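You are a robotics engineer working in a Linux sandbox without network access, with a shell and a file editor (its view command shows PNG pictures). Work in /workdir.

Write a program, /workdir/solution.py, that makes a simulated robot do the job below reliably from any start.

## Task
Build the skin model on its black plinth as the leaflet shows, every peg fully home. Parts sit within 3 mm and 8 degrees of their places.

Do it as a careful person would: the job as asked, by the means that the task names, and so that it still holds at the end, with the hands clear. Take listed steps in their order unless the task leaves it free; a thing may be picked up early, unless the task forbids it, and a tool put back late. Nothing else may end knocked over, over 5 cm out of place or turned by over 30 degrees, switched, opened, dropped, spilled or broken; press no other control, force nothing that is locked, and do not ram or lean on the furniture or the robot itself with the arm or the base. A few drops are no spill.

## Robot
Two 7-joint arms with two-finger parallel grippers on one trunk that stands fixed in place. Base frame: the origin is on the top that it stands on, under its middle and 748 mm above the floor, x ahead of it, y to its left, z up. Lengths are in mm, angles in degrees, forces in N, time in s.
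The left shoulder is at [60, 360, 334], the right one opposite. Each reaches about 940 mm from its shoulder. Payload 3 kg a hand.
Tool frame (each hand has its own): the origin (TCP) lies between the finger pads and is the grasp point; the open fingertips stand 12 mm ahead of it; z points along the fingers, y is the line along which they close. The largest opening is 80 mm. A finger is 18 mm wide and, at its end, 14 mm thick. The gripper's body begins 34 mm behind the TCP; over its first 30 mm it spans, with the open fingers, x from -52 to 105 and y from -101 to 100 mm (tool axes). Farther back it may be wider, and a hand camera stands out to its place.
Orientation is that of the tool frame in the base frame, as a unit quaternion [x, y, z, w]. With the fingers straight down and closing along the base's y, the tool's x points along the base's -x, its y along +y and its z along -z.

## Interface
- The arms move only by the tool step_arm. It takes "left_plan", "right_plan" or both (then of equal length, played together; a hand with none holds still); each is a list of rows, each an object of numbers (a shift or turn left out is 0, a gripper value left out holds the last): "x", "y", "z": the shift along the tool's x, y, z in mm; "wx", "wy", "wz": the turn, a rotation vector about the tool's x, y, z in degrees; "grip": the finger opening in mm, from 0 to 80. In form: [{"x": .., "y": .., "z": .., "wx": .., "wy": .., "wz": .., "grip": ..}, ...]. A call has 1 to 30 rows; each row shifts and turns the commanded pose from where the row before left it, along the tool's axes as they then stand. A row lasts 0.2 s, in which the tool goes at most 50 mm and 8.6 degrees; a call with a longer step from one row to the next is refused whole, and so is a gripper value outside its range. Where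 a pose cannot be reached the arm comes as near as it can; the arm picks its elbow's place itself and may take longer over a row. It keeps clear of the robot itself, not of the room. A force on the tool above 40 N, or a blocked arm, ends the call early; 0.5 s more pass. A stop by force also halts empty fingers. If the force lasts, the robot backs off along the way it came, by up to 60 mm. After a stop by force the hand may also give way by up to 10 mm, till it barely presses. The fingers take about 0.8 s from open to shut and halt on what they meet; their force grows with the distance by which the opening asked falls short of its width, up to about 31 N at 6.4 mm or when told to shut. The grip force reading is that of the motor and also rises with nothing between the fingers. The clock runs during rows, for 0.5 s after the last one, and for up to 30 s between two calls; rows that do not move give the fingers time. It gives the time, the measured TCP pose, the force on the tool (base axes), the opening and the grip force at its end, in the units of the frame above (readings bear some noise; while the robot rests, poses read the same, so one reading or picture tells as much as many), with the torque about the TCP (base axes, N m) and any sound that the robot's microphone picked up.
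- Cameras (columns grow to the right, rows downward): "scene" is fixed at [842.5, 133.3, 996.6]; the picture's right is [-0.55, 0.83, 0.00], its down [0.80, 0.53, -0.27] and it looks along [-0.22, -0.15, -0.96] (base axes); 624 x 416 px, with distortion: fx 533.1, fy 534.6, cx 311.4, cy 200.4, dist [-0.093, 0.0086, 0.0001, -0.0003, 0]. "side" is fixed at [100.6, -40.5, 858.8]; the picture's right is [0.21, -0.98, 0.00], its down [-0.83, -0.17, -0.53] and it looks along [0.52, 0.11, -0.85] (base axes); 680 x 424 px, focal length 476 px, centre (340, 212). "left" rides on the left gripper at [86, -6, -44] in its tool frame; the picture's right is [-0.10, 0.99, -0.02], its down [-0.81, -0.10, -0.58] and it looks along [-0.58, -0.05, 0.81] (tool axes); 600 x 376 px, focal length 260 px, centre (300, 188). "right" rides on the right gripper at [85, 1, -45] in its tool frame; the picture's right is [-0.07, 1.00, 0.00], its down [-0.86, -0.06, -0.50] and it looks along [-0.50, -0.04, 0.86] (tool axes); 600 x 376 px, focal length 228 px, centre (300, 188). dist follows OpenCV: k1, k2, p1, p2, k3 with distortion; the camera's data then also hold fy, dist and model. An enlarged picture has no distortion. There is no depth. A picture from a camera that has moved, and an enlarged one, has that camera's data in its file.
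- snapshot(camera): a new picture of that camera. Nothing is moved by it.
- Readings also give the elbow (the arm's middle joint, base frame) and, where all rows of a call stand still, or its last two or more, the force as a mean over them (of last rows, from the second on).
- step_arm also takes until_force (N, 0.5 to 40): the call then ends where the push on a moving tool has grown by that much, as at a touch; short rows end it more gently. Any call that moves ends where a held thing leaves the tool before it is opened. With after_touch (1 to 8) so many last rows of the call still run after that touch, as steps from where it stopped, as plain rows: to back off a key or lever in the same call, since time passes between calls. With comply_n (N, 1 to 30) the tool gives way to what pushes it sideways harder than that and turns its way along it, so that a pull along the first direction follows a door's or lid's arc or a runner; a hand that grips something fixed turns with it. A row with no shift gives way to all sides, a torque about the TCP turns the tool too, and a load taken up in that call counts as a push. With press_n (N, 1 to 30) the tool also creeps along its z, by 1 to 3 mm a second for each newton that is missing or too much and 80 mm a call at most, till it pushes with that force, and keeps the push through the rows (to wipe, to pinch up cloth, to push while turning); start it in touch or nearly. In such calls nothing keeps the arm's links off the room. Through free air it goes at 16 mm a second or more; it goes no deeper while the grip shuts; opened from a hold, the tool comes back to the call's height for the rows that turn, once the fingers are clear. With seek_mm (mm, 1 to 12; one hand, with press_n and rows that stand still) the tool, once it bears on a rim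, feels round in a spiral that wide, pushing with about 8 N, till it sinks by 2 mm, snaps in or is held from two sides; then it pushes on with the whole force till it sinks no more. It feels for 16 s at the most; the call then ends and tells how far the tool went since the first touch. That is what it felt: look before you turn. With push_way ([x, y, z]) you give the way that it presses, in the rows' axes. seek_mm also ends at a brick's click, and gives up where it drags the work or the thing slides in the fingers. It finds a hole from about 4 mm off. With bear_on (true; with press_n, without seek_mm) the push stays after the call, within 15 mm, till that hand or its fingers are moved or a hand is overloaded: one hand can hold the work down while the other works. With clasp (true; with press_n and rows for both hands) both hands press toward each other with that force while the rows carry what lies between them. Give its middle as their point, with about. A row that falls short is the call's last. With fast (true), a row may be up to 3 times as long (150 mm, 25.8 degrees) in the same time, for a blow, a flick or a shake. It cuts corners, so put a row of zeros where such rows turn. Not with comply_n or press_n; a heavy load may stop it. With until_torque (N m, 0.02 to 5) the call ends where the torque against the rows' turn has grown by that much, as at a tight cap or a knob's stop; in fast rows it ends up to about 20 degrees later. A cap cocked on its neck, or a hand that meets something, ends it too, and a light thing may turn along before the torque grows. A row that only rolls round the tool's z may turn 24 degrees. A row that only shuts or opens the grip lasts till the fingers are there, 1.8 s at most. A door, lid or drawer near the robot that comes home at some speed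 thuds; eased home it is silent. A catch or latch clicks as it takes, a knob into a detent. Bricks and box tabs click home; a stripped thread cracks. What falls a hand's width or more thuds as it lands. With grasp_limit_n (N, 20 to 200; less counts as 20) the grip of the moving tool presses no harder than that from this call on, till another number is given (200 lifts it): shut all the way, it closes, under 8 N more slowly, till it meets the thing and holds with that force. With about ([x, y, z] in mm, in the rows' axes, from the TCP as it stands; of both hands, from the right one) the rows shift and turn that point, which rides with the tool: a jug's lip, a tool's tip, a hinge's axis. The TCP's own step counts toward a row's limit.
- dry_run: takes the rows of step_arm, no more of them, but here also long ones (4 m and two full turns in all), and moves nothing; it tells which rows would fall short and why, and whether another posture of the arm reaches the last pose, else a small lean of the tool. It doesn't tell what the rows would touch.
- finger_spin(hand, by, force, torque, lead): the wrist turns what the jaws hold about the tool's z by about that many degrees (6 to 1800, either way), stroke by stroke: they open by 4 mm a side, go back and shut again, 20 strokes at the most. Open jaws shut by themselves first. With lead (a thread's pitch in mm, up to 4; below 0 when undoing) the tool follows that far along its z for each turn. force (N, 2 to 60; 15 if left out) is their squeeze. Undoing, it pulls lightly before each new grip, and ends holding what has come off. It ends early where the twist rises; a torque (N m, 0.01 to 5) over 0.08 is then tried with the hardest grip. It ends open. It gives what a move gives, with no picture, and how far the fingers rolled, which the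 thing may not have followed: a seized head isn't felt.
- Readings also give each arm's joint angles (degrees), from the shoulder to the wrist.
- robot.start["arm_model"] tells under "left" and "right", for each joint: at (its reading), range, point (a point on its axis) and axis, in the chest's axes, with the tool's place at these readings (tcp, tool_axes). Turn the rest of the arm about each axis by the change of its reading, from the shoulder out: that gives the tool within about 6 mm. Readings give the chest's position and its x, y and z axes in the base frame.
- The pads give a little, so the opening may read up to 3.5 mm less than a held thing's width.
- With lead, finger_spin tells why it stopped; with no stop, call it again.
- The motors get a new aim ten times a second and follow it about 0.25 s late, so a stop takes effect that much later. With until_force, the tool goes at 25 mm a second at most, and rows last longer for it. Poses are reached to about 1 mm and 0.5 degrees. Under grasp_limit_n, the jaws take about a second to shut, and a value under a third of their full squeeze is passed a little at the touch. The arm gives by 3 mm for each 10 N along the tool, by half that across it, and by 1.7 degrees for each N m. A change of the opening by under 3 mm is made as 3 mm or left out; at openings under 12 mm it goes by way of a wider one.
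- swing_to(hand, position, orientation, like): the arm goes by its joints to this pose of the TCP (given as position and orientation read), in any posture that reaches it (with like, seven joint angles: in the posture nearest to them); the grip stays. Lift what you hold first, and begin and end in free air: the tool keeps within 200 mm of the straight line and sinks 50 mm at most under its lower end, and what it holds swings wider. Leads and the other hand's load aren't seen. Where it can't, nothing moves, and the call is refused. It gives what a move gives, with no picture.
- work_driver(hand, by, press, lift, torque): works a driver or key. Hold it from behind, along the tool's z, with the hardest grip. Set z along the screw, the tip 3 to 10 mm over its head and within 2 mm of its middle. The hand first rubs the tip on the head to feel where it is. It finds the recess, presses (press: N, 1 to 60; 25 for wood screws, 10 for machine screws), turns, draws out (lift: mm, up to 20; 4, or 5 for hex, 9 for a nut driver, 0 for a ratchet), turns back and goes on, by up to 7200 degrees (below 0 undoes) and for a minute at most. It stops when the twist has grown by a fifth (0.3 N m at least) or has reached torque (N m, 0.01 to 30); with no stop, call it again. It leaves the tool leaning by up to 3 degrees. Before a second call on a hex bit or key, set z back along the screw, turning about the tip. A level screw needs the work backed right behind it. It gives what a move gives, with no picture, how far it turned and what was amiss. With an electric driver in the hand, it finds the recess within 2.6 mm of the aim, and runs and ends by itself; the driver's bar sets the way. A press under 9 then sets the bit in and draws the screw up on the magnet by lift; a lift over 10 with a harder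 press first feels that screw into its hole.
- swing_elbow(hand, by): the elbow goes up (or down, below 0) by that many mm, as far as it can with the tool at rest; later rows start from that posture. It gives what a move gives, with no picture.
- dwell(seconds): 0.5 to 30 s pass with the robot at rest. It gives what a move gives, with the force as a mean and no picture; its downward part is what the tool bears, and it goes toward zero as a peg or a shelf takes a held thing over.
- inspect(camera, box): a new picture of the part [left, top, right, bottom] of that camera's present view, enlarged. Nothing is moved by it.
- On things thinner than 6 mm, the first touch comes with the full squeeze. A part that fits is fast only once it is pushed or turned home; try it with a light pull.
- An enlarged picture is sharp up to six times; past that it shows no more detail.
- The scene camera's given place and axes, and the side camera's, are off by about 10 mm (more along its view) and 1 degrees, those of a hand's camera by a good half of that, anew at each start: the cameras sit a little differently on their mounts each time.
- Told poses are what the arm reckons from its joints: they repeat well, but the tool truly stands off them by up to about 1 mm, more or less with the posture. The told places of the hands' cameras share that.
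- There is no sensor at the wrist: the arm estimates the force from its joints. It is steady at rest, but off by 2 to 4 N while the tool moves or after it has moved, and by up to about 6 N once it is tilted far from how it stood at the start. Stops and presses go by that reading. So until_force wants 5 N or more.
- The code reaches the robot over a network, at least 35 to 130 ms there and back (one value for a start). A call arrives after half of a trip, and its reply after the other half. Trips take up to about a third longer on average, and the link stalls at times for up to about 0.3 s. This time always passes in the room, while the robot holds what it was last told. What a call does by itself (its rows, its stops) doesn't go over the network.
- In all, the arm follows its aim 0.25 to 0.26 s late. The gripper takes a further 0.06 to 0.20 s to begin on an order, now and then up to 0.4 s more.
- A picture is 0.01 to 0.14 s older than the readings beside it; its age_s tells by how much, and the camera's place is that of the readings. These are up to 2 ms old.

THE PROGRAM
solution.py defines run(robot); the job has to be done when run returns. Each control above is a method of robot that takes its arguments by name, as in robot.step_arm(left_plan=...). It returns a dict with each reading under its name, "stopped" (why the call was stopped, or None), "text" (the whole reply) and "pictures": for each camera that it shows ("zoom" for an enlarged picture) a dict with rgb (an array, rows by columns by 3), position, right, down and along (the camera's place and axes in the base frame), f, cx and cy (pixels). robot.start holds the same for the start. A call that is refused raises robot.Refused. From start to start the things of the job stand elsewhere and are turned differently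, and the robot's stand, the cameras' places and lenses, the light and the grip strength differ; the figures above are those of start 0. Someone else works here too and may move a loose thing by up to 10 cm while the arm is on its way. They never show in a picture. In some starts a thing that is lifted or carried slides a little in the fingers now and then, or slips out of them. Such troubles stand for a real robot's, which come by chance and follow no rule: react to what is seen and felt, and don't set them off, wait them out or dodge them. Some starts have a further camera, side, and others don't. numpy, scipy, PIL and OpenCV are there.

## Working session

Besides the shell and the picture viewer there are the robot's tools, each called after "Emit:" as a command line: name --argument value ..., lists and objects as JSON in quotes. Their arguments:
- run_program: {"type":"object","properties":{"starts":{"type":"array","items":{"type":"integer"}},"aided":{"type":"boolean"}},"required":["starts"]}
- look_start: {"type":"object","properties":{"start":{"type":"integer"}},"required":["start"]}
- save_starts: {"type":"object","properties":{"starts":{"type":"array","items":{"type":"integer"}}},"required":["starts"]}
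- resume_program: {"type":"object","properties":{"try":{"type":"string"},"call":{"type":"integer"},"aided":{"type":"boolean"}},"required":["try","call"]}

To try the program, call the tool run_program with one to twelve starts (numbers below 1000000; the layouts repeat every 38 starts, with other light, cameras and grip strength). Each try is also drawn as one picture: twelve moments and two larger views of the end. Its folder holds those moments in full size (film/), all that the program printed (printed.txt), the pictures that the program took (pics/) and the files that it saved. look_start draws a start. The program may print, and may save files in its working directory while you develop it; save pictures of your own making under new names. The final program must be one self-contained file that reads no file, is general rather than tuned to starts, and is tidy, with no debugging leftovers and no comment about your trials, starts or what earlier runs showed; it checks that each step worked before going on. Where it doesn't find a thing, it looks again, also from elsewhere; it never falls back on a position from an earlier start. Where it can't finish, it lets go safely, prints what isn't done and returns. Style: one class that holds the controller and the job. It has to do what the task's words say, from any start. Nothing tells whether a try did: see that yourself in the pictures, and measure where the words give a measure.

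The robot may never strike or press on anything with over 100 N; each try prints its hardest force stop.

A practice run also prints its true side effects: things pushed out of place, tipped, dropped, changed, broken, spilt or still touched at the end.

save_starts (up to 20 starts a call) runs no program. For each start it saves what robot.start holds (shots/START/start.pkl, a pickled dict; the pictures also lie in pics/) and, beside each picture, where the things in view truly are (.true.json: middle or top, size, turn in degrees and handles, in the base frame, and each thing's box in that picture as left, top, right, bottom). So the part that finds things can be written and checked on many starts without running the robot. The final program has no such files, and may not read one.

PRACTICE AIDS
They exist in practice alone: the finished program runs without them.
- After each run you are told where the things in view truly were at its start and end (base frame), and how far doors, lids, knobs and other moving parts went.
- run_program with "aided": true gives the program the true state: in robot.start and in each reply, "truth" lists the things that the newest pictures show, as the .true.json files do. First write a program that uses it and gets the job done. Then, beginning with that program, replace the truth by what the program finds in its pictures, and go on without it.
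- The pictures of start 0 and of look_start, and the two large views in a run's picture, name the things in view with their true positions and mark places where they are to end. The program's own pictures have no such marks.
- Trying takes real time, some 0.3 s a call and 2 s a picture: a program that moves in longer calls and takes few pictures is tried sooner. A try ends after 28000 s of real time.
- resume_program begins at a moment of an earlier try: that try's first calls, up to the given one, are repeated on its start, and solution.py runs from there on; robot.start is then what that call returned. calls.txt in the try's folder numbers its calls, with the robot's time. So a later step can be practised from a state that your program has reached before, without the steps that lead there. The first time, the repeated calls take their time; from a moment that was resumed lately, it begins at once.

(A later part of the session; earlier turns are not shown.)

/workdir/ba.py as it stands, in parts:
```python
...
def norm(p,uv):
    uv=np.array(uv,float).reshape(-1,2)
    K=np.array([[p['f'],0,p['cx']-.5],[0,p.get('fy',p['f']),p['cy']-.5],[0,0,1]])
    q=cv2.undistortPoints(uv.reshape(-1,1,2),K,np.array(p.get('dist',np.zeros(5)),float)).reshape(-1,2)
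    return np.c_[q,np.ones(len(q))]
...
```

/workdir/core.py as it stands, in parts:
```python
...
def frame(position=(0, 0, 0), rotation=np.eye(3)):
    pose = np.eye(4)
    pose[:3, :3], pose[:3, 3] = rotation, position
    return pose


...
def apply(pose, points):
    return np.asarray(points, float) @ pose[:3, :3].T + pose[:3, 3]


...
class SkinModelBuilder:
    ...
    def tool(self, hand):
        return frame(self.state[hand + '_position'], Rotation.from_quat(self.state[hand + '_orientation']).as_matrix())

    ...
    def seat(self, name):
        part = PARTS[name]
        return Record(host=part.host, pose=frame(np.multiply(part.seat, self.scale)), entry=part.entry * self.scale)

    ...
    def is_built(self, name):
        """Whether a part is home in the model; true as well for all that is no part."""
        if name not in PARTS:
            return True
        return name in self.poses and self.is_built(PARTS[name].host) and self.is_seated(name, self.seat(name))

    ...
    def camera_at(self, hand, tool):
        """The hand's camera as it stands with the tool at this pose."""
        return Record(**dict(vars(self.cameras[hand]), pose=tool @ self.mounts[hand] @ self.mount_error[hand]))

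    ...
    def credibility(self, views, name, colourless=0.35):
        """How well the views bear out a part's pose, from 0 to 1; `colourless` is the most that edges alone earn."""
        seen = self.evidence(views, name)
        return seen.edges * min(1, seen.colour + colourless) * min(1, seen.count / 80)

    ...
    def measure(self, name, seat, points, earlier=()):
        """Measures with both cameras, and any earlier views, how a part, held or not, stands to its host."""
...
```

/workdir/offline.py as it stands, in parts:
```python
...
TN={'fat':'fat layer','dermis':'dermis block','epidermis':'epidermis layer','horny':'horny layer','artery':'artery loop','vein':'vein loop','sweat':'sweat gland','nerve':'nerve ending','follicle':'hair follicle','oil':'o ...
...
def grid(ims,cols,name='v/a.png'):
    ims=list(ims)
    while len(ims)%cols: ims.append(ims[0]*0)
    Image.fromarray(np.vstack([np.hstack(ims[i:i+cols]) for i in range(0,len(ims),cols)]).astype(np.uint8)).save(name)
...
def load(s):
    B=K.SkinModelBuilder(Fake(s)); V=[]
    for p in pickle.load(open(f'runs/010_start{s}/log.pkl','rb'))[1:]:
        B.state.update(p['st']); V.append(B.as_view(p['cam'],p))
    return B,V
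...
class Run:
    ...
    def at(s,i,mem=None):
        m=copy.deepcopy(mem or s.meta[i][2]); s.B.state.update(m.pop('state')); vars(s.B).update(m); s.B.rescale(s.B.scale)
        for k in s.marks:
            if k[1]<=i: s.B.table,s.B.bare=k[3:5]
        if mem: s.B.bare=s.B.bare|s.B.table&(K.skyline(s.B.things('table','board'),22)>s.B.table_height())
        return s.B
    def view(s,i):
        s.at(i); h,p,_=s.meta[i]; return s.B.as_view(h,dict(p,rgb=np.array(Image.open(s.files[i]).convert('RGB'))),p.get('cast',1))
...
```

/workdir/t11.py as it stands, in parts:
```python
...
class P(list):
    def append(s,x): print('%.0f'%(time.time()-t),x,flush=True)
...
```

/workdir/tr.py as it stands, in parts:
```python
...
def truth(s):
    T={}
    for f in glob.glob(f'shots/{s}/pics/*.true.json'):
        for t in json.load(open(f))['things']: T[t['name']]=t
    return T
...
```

View /workdir/v/a.png

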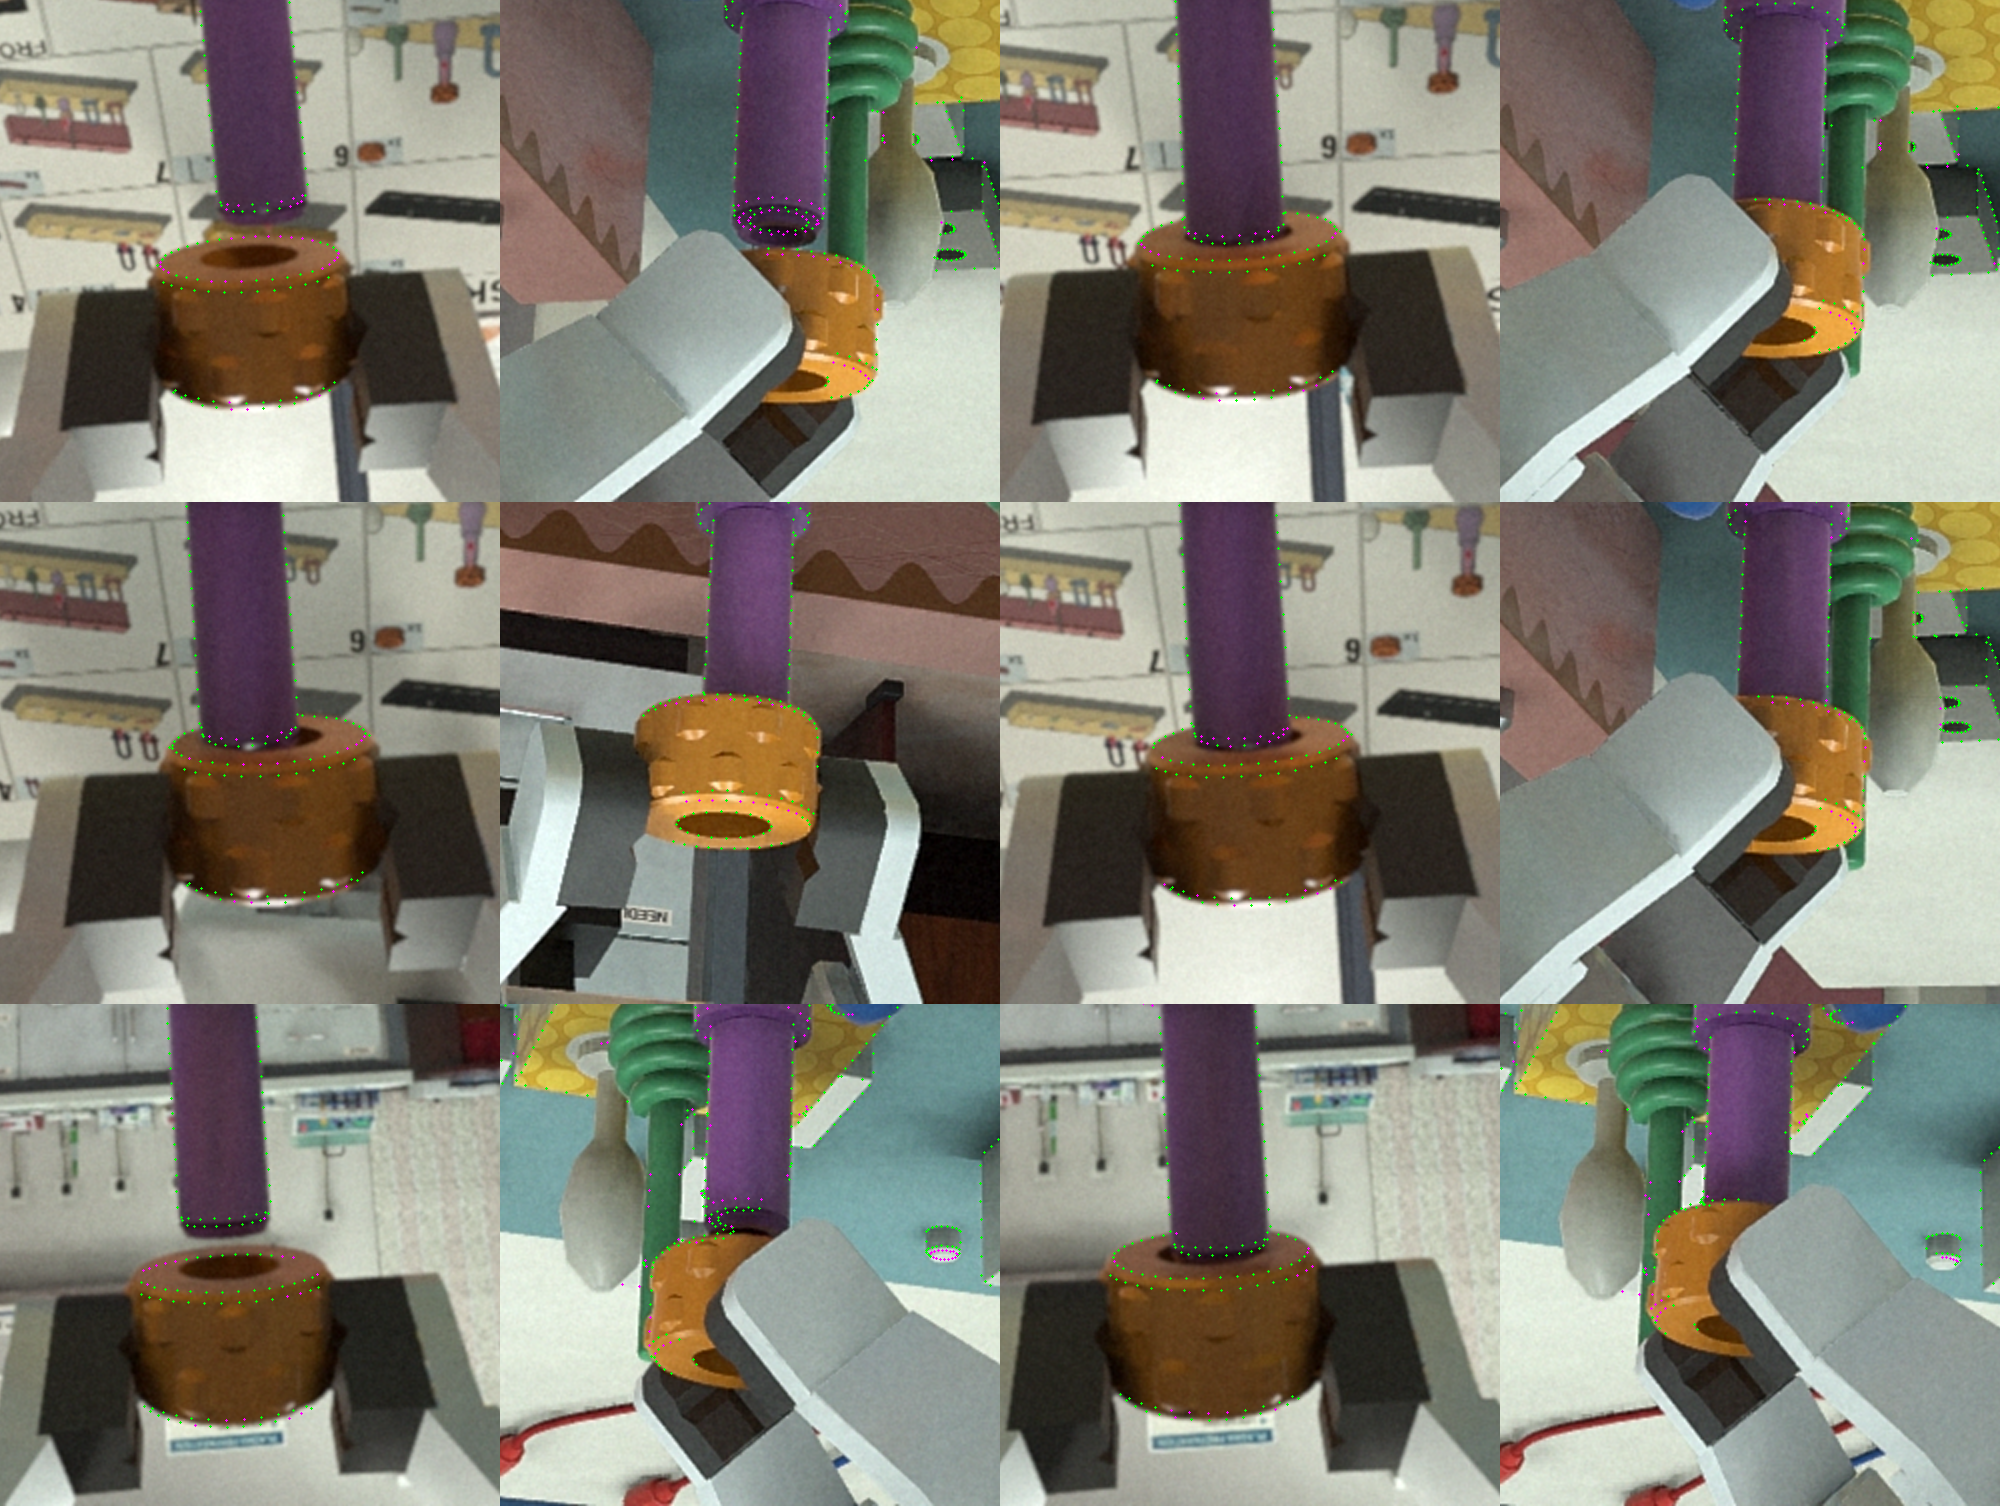

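```bash
cd /workdir && cat > a.py <<'E'
from offline import *
from collections import Counter,defaultdict
for s in (0,1,2,3,3003):
    T=truth(s); sc=T['model plinth']['size'][0]/270
    print(s,'%.3f'%sc,{n:(np.array(T[m]['size'])/sc).round(1).tolist() for n,m in TN.items() if n in('follicle','oil','hair','sweat','nerve','vein')})
C=defaultdict(Counter)
for d in sorted(glob.glob('runs/02[2-9]*/dbg.txt')):
    cur=None
    for l in list(open(d))+['PLAN end->x x0 p0']:
        m=re.search(r'PLAN (\w+)->(\w+).* p(\d+)',l)
        if m or 'survey' in l:
            if cur and cur[3]: C[cur[0],cur[1]=='holders',int(cur[2])>20][cur[3]]+=1
            cur=[*m.groups(),0] if m else None
        elif cur and '  watch' in l: cur[3]+=1
        elif cur and 'not go home' in l: cur[3]=9
for k in sorted(C): print(k,dict(C[k]))
E
python3 a.py; sed -n 195,237p src/10_geometry.py
```

```text
0 0.948 {'vein': [31.6, 11.6, 70.7], 'sweat': [21.1, 21.1, 84.4], 'nerve': [16.9, 16.9, 59.1], 'follicle': [23.2, 23.2, 78.0], 'oil': [25.3, 25.3, 13.7], 'hair': [5.3, 5.3, 94.9]}
1 0.963 {'vein': [32.2, 12.5, 70.6], 'sweat': [20.8, 20.8, 84.1], 'nerve': [16.6, 16.6, 59.2], 'follicle': [22.8, 22.8, 77.9], 'oil': [24.9, 24.9, 13.5], 'hair': [5.2, 5.2, 94.5]}
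2 0.926 {'vein': [32.4, 11.9, 71.3], 'sweat': [20.5, 20.5, 84.2], 'nerve': [17.3, 17.3, 59.4], 'follicle': [22.7, 22.7, 77.8], 'oil': [24.8, 24.8, 14.0], 'hair': [5.4, 5.4, 95.0]}
3 0.985 {'vein': [31.5, 12.2, 71.1], 'sweat': [21.3, 21.3, 84.2], 'nerve': [17.3, 17.3, 58.9], 'follicle': [23.3, 23.3, 78.2], 'oil': [25.4, 25.4, 14.2], 'hair': [5.1, 5.1, 94.4]}
3003 0.963 {'vein': [32.2, 12.5, 70.6], 'sweat': [20.8, 20.8, 84.1], 'nerve': [16.6, 16.6, 59.2], 'follicle': [22.8, 22.8, 77.9], 'oil': [24.9, 24.9, 13.5], 'hair': [5.2, 5.2, 94.5]}
('artery', False, False) {1: 23, 2: 2}
('artery', False, True) {1: 1}
('dermis', False, False) {2: 3, 1: 22}
('dermis', False, True) {1: 1}
('epidermis', False, False) {1: 13, 2: 2}
('epidermis', False, True) {1: 10, 2: 1}
('fat', False, False) {1: 23, 9: 1}
('fat', False, True) {1: 3}
('follicle', False, False) {1: 24}
('follicle', False, True) {1: 2}
('hair', False, False) {1: 25}
('hair', False, True) {1: 1}
('horny', False, False) {1: 22}
('horny', False, True) {1: 5}
('nerve', False, False) {1: 26}
('oil', False, False) {1: 17, 3: 1, 2: 5}
('oil', False, True) {9: 1, 2: 3}
('sweat', False, False) {1: 25}
('sweat', False, True) {1: 1}
('vein', False, False) {1: 21}
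('vein', False, True) {1: 5}
def screened(shape, pose, points, eye, margin):
    """Which of the points the shape, grown by the margin, hides from the eye."""
    hidden = np.zeros(len(points), bool)
    points, eye = apply(inverse(pose), points), apply(inverse(pose), eye)
    rays, lengths = unit(eye - points), np.linalg.norm(eye - points, axis=1) - 30
    sides = (np.array([shape.low - 2 - margin, shape.high + 2 + margin])[:, None] - points) / (rays + 1e-12)
    near = np.maximum(sides.min(0).max(1), 0) < np.minimum(sides.max(0).min(1), lengths)
    if near.any():
        enter, leave = crossing(shape, points[near], rays[near], margin)
        hidden[near] = (enter < np.minimum(leave, lengths[near, None])).any(1)
    return hidden


# The kit at its nominal size.  x runs along the model, its front is at -y, z is up from each foot.
PLINTH_PLACE = np.array([0, -40, 0])    # on the board, as are the holders
HOLDERS = [(180, 10, 14), (240, 10, 14), (300, 10, 14), (200, -70, 14), (280, -70, 14), (200, 90, 36)]
NERVE_OUTLINE = np.array([(17, 3), (23, 3), (29.5, 3), (32, 4.7), (35.5, 6.5), (39.5, 7.8), (43.5, 8.3), (48, 7.9),
                          (53, 6.3), (56.5, 4.3), (59, 1.5)])
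SHAPES = {
    'board': solid([slab(660, 300, -8)], 12),
    'holders': solid([slab(44, 26, z, x, y) for x, y, z in HOLDERS] + [lathe((0, 5), (6, 5), (7, 4), x=280, y=90)], 5,
                     [(x, 10, 14, 4.3) for x in (180, 240, 300)] + [(200, 90, 36, 3.2)]
                     + [(x, -70, 14, 4.3) for x in (190, 210, 270, 290)]),
    'plinth': solid([slab(270, 90, 18), stud(-85, 12, 18), stud(60, 12, 18)], 6),
    'fat': solid([slab(240, 58, 28), stud(-90, 15, 28), stud(50, 15, 28)], 4,
                 [(x, -14, 28, 4.2) for x in (-105, -85, -55, -35, 8, 55, 98)] + [(x, 12, 0, 4.2) for x in (-85, 60)]),
    'dermis': solid([slab(240, 28, 60), stud(-60, 0, 60), stud(95, 0, 60)], 4, [(x, 0, 0, 4.2) for x in (-90, 50)]),
    'epidermis': solid([slab(240, 28, 16), stud(-100, 0, 16), stud(-10, 0, 16)], 4,
                       [(x, 0, 0, 4.2) for x in (-60, 95)]),
    'horny': solid([slab(160, 28, 12), lathe((11, 9), (14.5, 9), (16.3, 5.5), (17, 1), x=55)], 4,
                   [(x, 0, 0, 4.2) for x in (-60, 30)]),
    'vein': solid(vessel_loop(), 2),
    'nerve': solid([peg(), lathe((12, 7), (15, 7)), lathe((14, 3), (31, 3)), lathe(*NERVE_OUTLINE[2:])], 2),
    'sweat': solid([peg(), lathe((12, 7), (15, 7)), lathe((14, 3), (83.8, 3)),
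                    lathe((16, 5.5), (20, 8.3), (25, 10), (29, 10.2), (34, 9), (38, 7.3), (40, 5))], 2),
    'follicle': solid([peg(), lathe((12, 6), (17, 10), (20, 10.9), (24, 11.4), (35, 8.4)), lathe((34, 8.4), (48, 8.3)),
                       lathe((47, 6), (77, 6), (78, 5.2))], 2, [(0, 0, 78, 3.9)]),
    'oil': solid([lathe((0, 11.7), (1, 12.5), (13, 12.5), (14, 11.7))], 2, [(0, 0, 14, 6.4)]),
    'hair': solid([lathe((0, 1.5), (1.5, 2.5), (80, 2.5), (95, 1.2))], 2),
}
SHAPES['artery'] = SHAPES['vein']
LEAFLET = solid([np.vstack([box((-195, 0), (-220, 220), (0,)), box((-195, -150), (-220, 220), (266,))])], 8)
TABLE = solid([slab(3000, 3000, -60)], 3000)
```

```bash
cd /workdir && cat ed.py tr.py && cp core.py /tmp/core_old.py && cat > t15.py <<'E'
"measurements of held parts, with the model displaced"
from offline import *
import zlib
res={}
for d in sorted(glob.glob('runs/02[89]*'))[int(sys.argv[2])::2]:
    R=Run(d[5:]); seqs=[]
    for l in open(d+'/dbg.txt'):
        m=re.search(r'PLAN (\w+)->(\w+) (\S+)',l)
        if m: seqs.append((m.groups(),[]))
        m=re.search(r'#(\d+) +meas',l)
        if m and R.meta[int(m.group(1))-2][2]['load']: seqs[-1][1].append(int(m.group(1))-2)
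    for (name,host,how),I in seqs:
        if host in('holders','table') or '>' in how or len(I)<2: continue
        for amp in (0,2.5):
            a=zlib.crc32((d+name).encode()); off=K.frame((amp*np.cos(a),amp*np.sin(a),0)); load=None
            for i in I[:2]:
                V=[R.view(i),R.view(i+1)]; B=R.at(i); it=iter(V); B.look=lambda *a: next(it); seat=B.seat(name)
                for n in [n for n in K.PARTS if B.is_built(n)]+['plinth']+['holders']*(name=='fat'): B.poses[n]=off@B.poses[n]
                if not load: load=B.load; load.in_view=K.inverse(B.camera_at(load.hand,K.UPRIGHT).pose)@load.pose
                B.load=load; B.poses[name]=B.tool(load.hand)@load.pose
                try: B.measure(name,seat,None); ok=1
                except K.Setback as e: ok=0
            o=K.inverse(B.poses[seat.host]@seat.pose)@B.poses[name]; c=B.shapes[name].corners
            res[d,name,i,amp]=(ok,K.apply(o,c[c[:,2]<.1]),B.credibility(V,name,.65))
pickle.dump(res,open('/tmp/t15_%s_%s.pkl'%tuple(sys.argv[1:3]),'wb'))
E
cat > t15r.py <<'E'
import pickle,sys,numpy as np
L=lambda t:{k:v for j in (0,1) for k,v in pickle.load(open('/tmp/t15_%s_%d.pkl'%(t,j),'rb')).items()}
base=L('old')
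for t in sys.argv[1:]:
    r=L(t)
    for amp,ref in (0,base),(2.5,r):
        e={k:np.linalg.norm((v[1]-ref[k[:3]+(0,)][1])[:,:2],axis=1).max() for k,v in r.items() if k[3]==amp}; x=np.array(list(e.values()))
        print(t,amp,len(x),'fail',sum(not r[k][0] for k in e),'cred %.3f'%np.mean([r[k][2] for k in e]),'err',np.percentile(x,(50,75,90,97,100)).round(2),[(k[0][5:],k[1],k[2],round(float(v),1)) for k,v in e.items() if v>1.5][:8])
E
export OMP_NUM_THREADS=1 OPENBLAS_NUM_THREADS=1; time (python3 t15.py old 0 & python3 t15.py old 1; wait); python3 t15r.py old
```

```text
import glob
def rep(a,b,cnt=1):
    hits=[(f,open(f).read()) for f in sorted(glob.glob('/workdir/src/*.py'))]
    n=sum(s.count(a) for f,s in hits)
    assert n==cnt or (cnt is None and n), (n,a)
    for f,s in hits:
        if a in s: open(f,'w').write(s.replace(a,b))
def sub(a,b,new):
    "replace from marker a up to marker b (None: end of file)"
    hits=[(f,open(f).read()) for f in sorted(glob.glob('/workdir/src/*.py'))]; hits=[(f,s) for f,s in hits if a in s]
    assert len(hits)==1 and hits[0][1].count(a)==1,(len(hits),a)
    f,s=hits[0]; i=s.index(a); j=s.index(b,i+1) if b else len(s); open(f,'w').write(s[:i]+new+s[j:])
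import json,glob,pickle
def truth(s):
    T={}
    for f in glob.glob(f'shots/{s}/pics/*.true.json'):
        for t in json.load(open(f))['things']: T[t['name']]=t
    return T
NAMES=['skin model board','model plinth','fat layer','dermis block','epidermis layer','horny layer','artery loop','vein loop','sweat gland','nerve ending','hair follicle','oil gland','hair shaft']
if __name__=='__main__':
    for n in NAMES:
        print(n)
        for s in range(20):
            t=truth(s).get(n)
            print('  ',s,*( [int(v) for v in t['centre']],[int(v) for v in t['size']],int(t['yaw']),t['tilt'],[int(v) for v in t['foot_top_z']]) if t else [None], end=';' if s%2==0 else '\n')
    print(set(k for s in range(20) for k in truth(s))-set(NAMES))
old 0 154 fail 0 cred 0.862 err [0. 0. 0. 0. 0.] []
old 2.5 154 fail 0 cred 0.838 err [0.67 1.37 2.19 3.01 4.29] [('028_start35', 'dermis', 123, 2.5), ('028_start37', 'fat', 32, 1.6), ('028_start37', 'sweat', 100, 1.9), ('028_start37', 'dermis', 148, 2.4), ('028_start67', 'fat', 32, 1.9), ('028_start67', 'sweat', 80, 1.6), ('029_start39', 'nerve', 89, 1.7), ('029_start39', 'dermis', 156, 2.1)]
real	1m30.041s
user	2m55.702s
sys	0m0.741s
```

```bash
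cd /workdir && cat > a.py <<'E'
from offline import *
for s in (1,3003):
    T=truth(s)
    for n in ('model plinth','skin model board','fat layer','dermis block','epidermis layer','hair follicle','hair shaft'): print(s,n,{k:T[n][k] for k in('centre','size','foot_top_z')})
for d in glob.glob('runs/*_start1')+glob.glob('runs/*_start39'):
    if os.path.exists(d+'/meta.pkl'):
        try: R=Run(d[5:]); print(d,R.marks[0][2]['scale'])
        except Exception as e: print(d,e)
for k in range(4):
    m=pickle.load(open('runs/030_start3003/mem%d.pkl'%k,'rb')); print(k,m['scale'],[m['poses'][n][:3,3] for n in('plinth','holders','board')])
E
python3 a.py
```

```text
1 model plinth {'centre': [575.0, 42.0, 14.0], 'size': [260.0, 87.0, 25.0], 'foot_top_z': [1.0, 26.0]}
1 skin model board {'centre': [537.0, 43.0, 15.0], 'size': [635.0, 289.0, 42.0], 'foot_top_z': [-6.0, 36.0]}
1 fat layer {'centre': [499.0, -304.0, 17.0], 'size': [231.0, 56.0, 35.0], 'foot_top_z': [-6.0, 41.0]}
1 dermis block {'centre': [677.0, 81.0, 34.0], 'size': [231.0, 27.0, 65.0], 'foot_top_z': [1.0, 67.0]}
1 epidermis layer {'centre': [429.0, 57.0, 13.0], 'size': [231.0, 27.0, 23.0], 'foot_top_z': [1.0, 25.0]}
1 hair follicle {'centre': [651.0, 401.0, 31.0], 'size': [22.0, 22.0, 75.0], 'foot_top_z': [-6.0, 69.0]}
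1 hair shaft {'centre': [459.0, 240.0, 48.0], 'size': [5.0, 5.0, 91.0], 'foot_top_z': [2.0, 94.0]}
3003 model plinth {'centre': [575.0, 42.0, 14.0], 'size': [260.0, 87.0, 25.0], 'foot_top_z': [1.0, 26.0]}
3003 skin model board {'centre': [537.0, 43.0, 15.0], 'size': [635.0, 289.0, 42.0], 'foot_top_z': [-6.0, 36.0]}
3003 fat layer {'centre': [499.0, -304.0, 17.0], 'size': [231.0, 56.0, 35.0], 'foot_top_z': [-6.0, 41.0]}
3003 dermis block {'centre': [677.0, 81.0, 34.0], 'size': [231.0, 27.0, 65.0], 'foot_top_z': [1.0, 67.0]}
3003 epidermis layer {'centre': [429.0, 57.0, 13.0], 'size': [231.0, 27.0, 23.0], 'foot_top_z': [1.0, 25.0]}
3003 hair follicle {'centre': [651.0, 401.0, 31.0], 'size': [22.0, 22.0, 75.0], 'foot_top_z': [-6.0, 69.0]}
3003 hair shaft {'centre': [459.0, 240.0, 48.0], 'size': [5.0, 5.0, 91.0], 'foot_top_z': [2.0, 94.0]}
runs/016_start1 0.9603340645646761
runs/029_start39 0.9624635564120484
0 1.0008250452009348 [array([576.17,  42.58,   1.08]), array([536.3 ,  43.95,   2.1 ]), array([536.41,  44.48,   1.07])]
1 1.0008250452009348 [array([576.2 ,  42.35,   1.06]), array([536.07,  43.99,   2.1 ]), array([536.3 ,  44.1 ,   1.07])]
2 1.0008250452009348 [array([574.01,  41.13,   1.07]), array([536.22,  43.92,   2.11]), array([536.52,  44.21,   1.08])]
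3 1.0008250452009348 [array([573.69,  41.2 ,   1.06]), array([536.14,  44.01,   2.1 ]), array([536.41,  44.26,   1.08])]
```

```bash
cd /workdir && ls runs/030_start3003/pics | head -12; ls -la shots/3003/pics | head -20; cat > a.py <<'E'
from offline import *
for s in (13,26,14,27,2):
    T=truth(s); print(s,'%.3f'%(T['model plinth']['size'][0]/270),{n:T[TN[n]]['centre'] for n in('fat','dermis','epidermis','horny','plinth','oil')})
ims=[np.array(Image.open(f).convert('RGB').resize((600,376))) for f in('shots/3003/pics/000_left.png',sorted(glob.glob('runs/030_start3003/pics/00*left.png'))[0],'shots/3003/pics/000_right.png',sorted(glob.glob('runs/030_start3003/pics/00*right.png'))[0])]
grid(ims,2)
E
python3 a.py
```

```text
000_left.json
000_left.png
000_right.json
000_right.png
000_scene.json
000_scene.png
000_side.json
000_side.png
001_left.json
001_left.png
002_zoom.json
002_zoom.png
total 1492
drwxr-xr-x 2 agent agent   4096 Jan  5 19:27 .
drwxr-xr-x 3 agent agent   4096 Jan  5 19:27 ..
-rw-r--r-- 1 agent agent    195 Jan  1  1970 000_left.json
-rw-r--r-- 1 agent agent 342257 Jan  1  1970 000_left.png
-rw-r--r-- 1 agent agent   2561 Jan  1  1970 000_left.true.json
-rw-r--r-- 1 agent agent    196 Jan  1  1970 000_right.json
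-rw-r--r-- 1 agent agent 371767 Jan  1  1970 000_right.png
-rw-r--r-- 1 agent agent   2569 Jan  1  1970 000_right.true.json
-rw-r--r-- 1 agent agent    275 Jan  1  1970 000_scene.json
-rw-r--r-- 1 agent agent 354350 Jan  1  1970 000_scene.png
-rw-r--r-- 1 agent agent   2639 Jan  1  1970 000_scene.true.json
-rw-r--r-- 1 agent agent    196 Jan  1  1970 000_side.json
-rw-r--r-- 1 agent agent 412972 Jan  1  1970 000_side.png
-rw-r--r-- 1 agent agent   2699 Jan  1  1970 000_side.true.json
13 0.970 {'fat': [493.0, -350.0, 23.0], 'dermis': [533.0, -207.0, 41.0], 'epidermis': [376.0, -30.0, 19.0], 'horny': [442.0, -16.0, 16.0], 'plinth': [525.0, -17.0, 20.0], 'oil': [550.0, 360.0, 7.0]}Traceback (most recent call last):
  File "/workdir/a.py", line 3, in <module>
    T=truth(s); print(s,'%.3f'%(T['model plinth']['size'][0]/270),{n:T[TN[n]]['centre'] for n in('fat','dermis','epidermis','horny','plinth','oil')})
                                ~^^^^^^^^^^^^^^^^
KeyError: 'model plinth'
```

View /workdir/v/a.png

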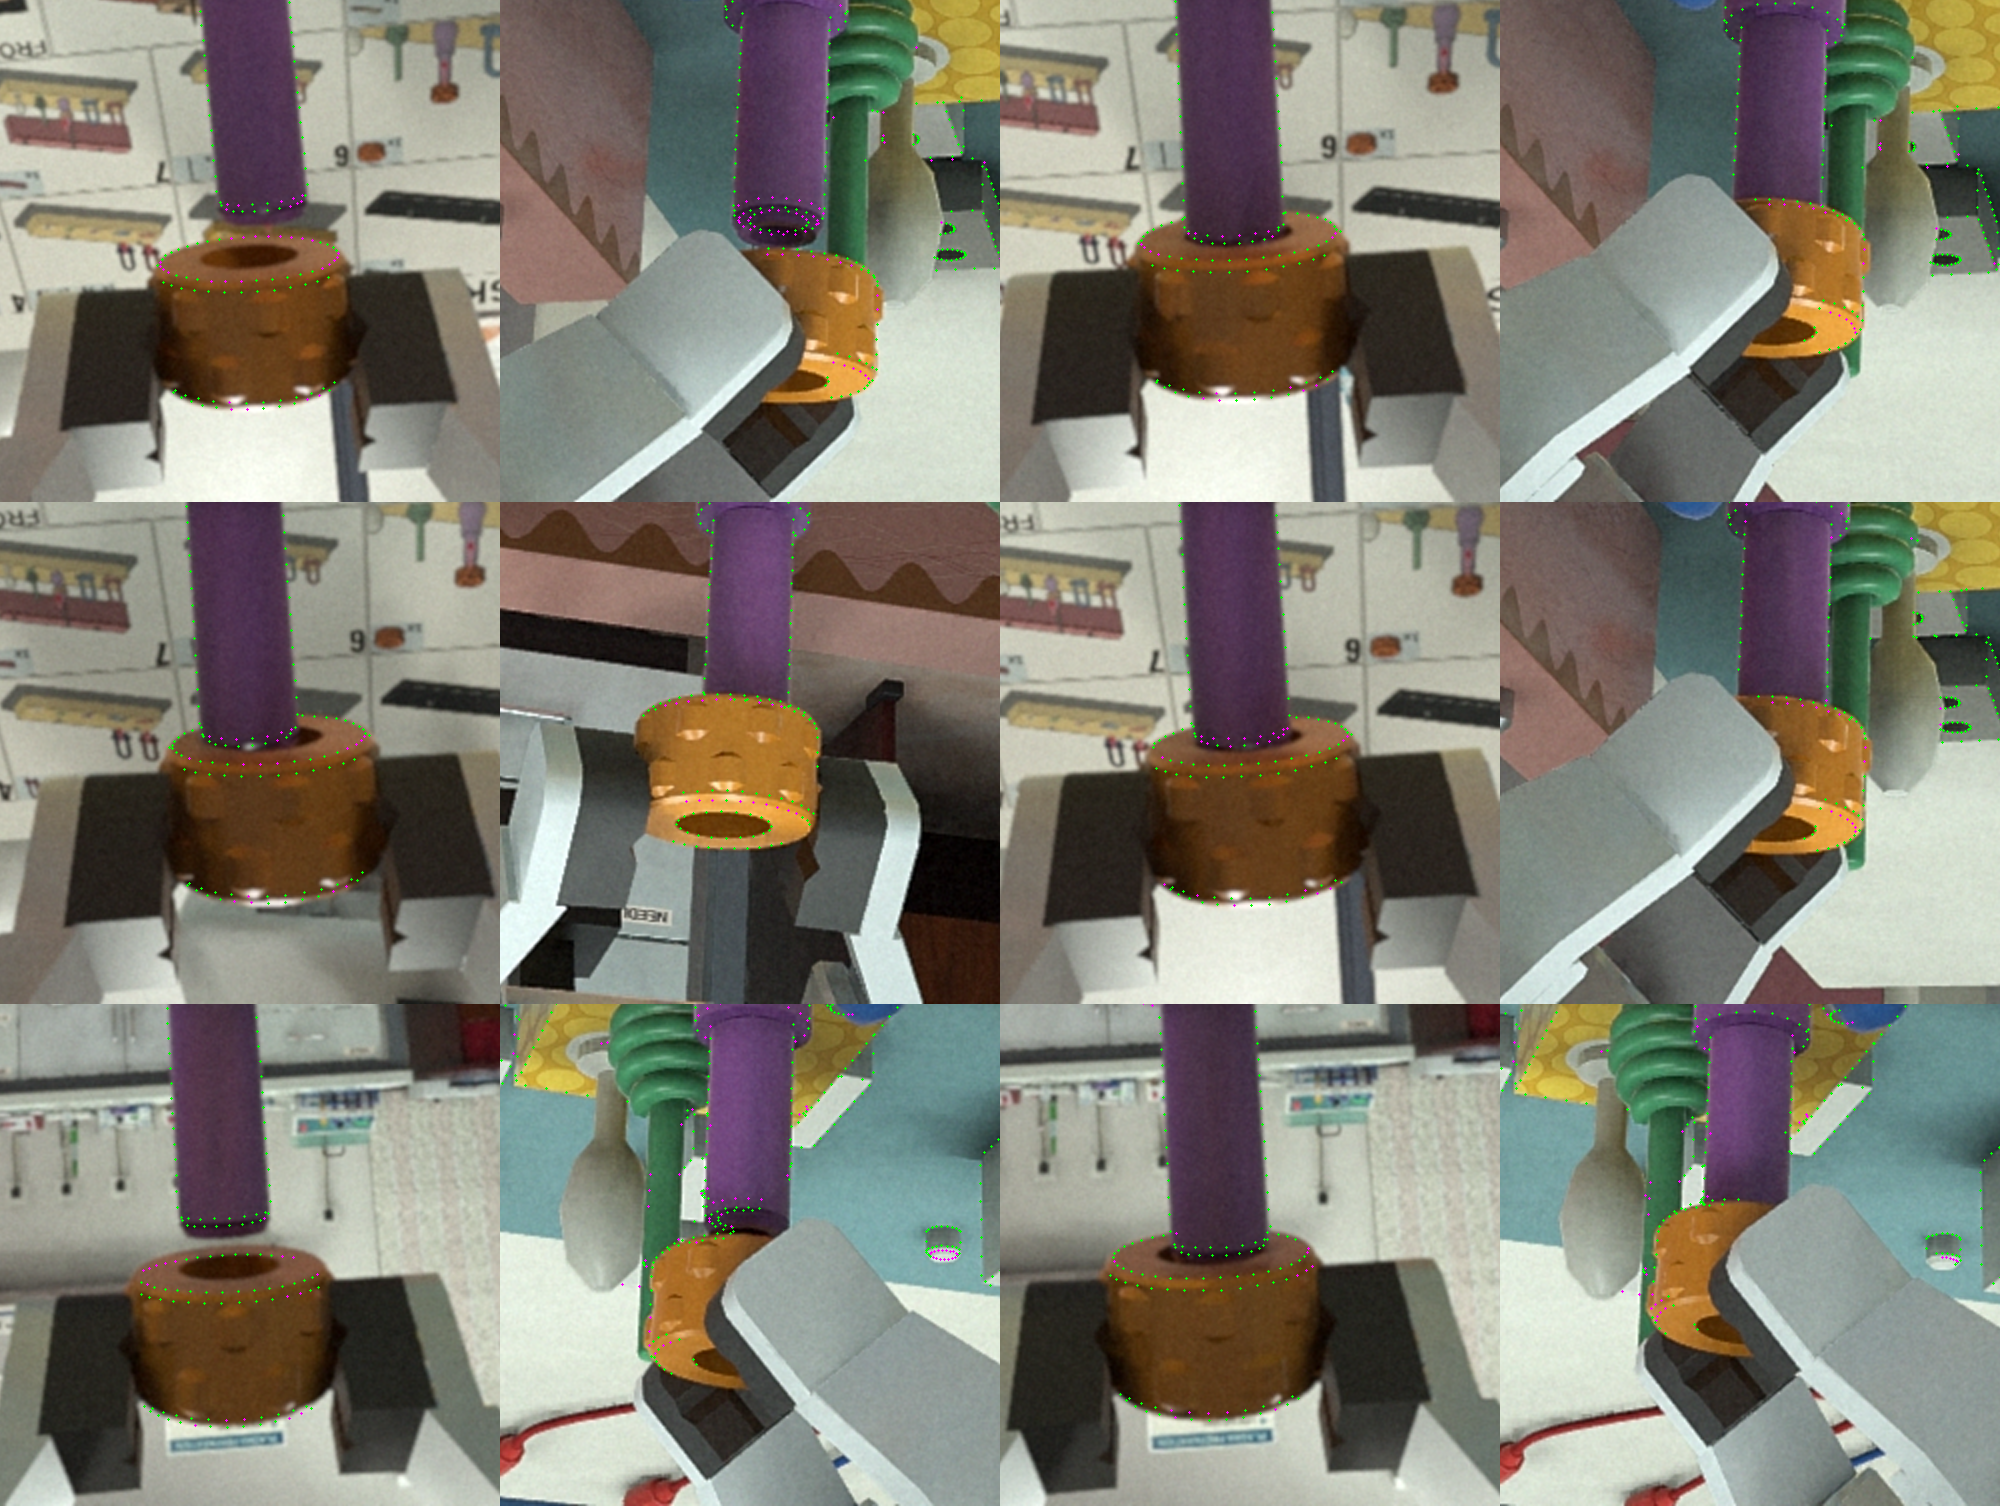

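```bash
cd /workdir && cat > a.py <<'E'
from offline import *
ims=[np.array(Image.open(f'{d}/pics/000_{c}.png').convert('RGB').resize((600,376))) for c in('scene','right') for d in('shots/3003','runs/030_start3003')]
grid(ims,2,'v/b.png')
E
python3 a.py
```

```text
(no output)
```

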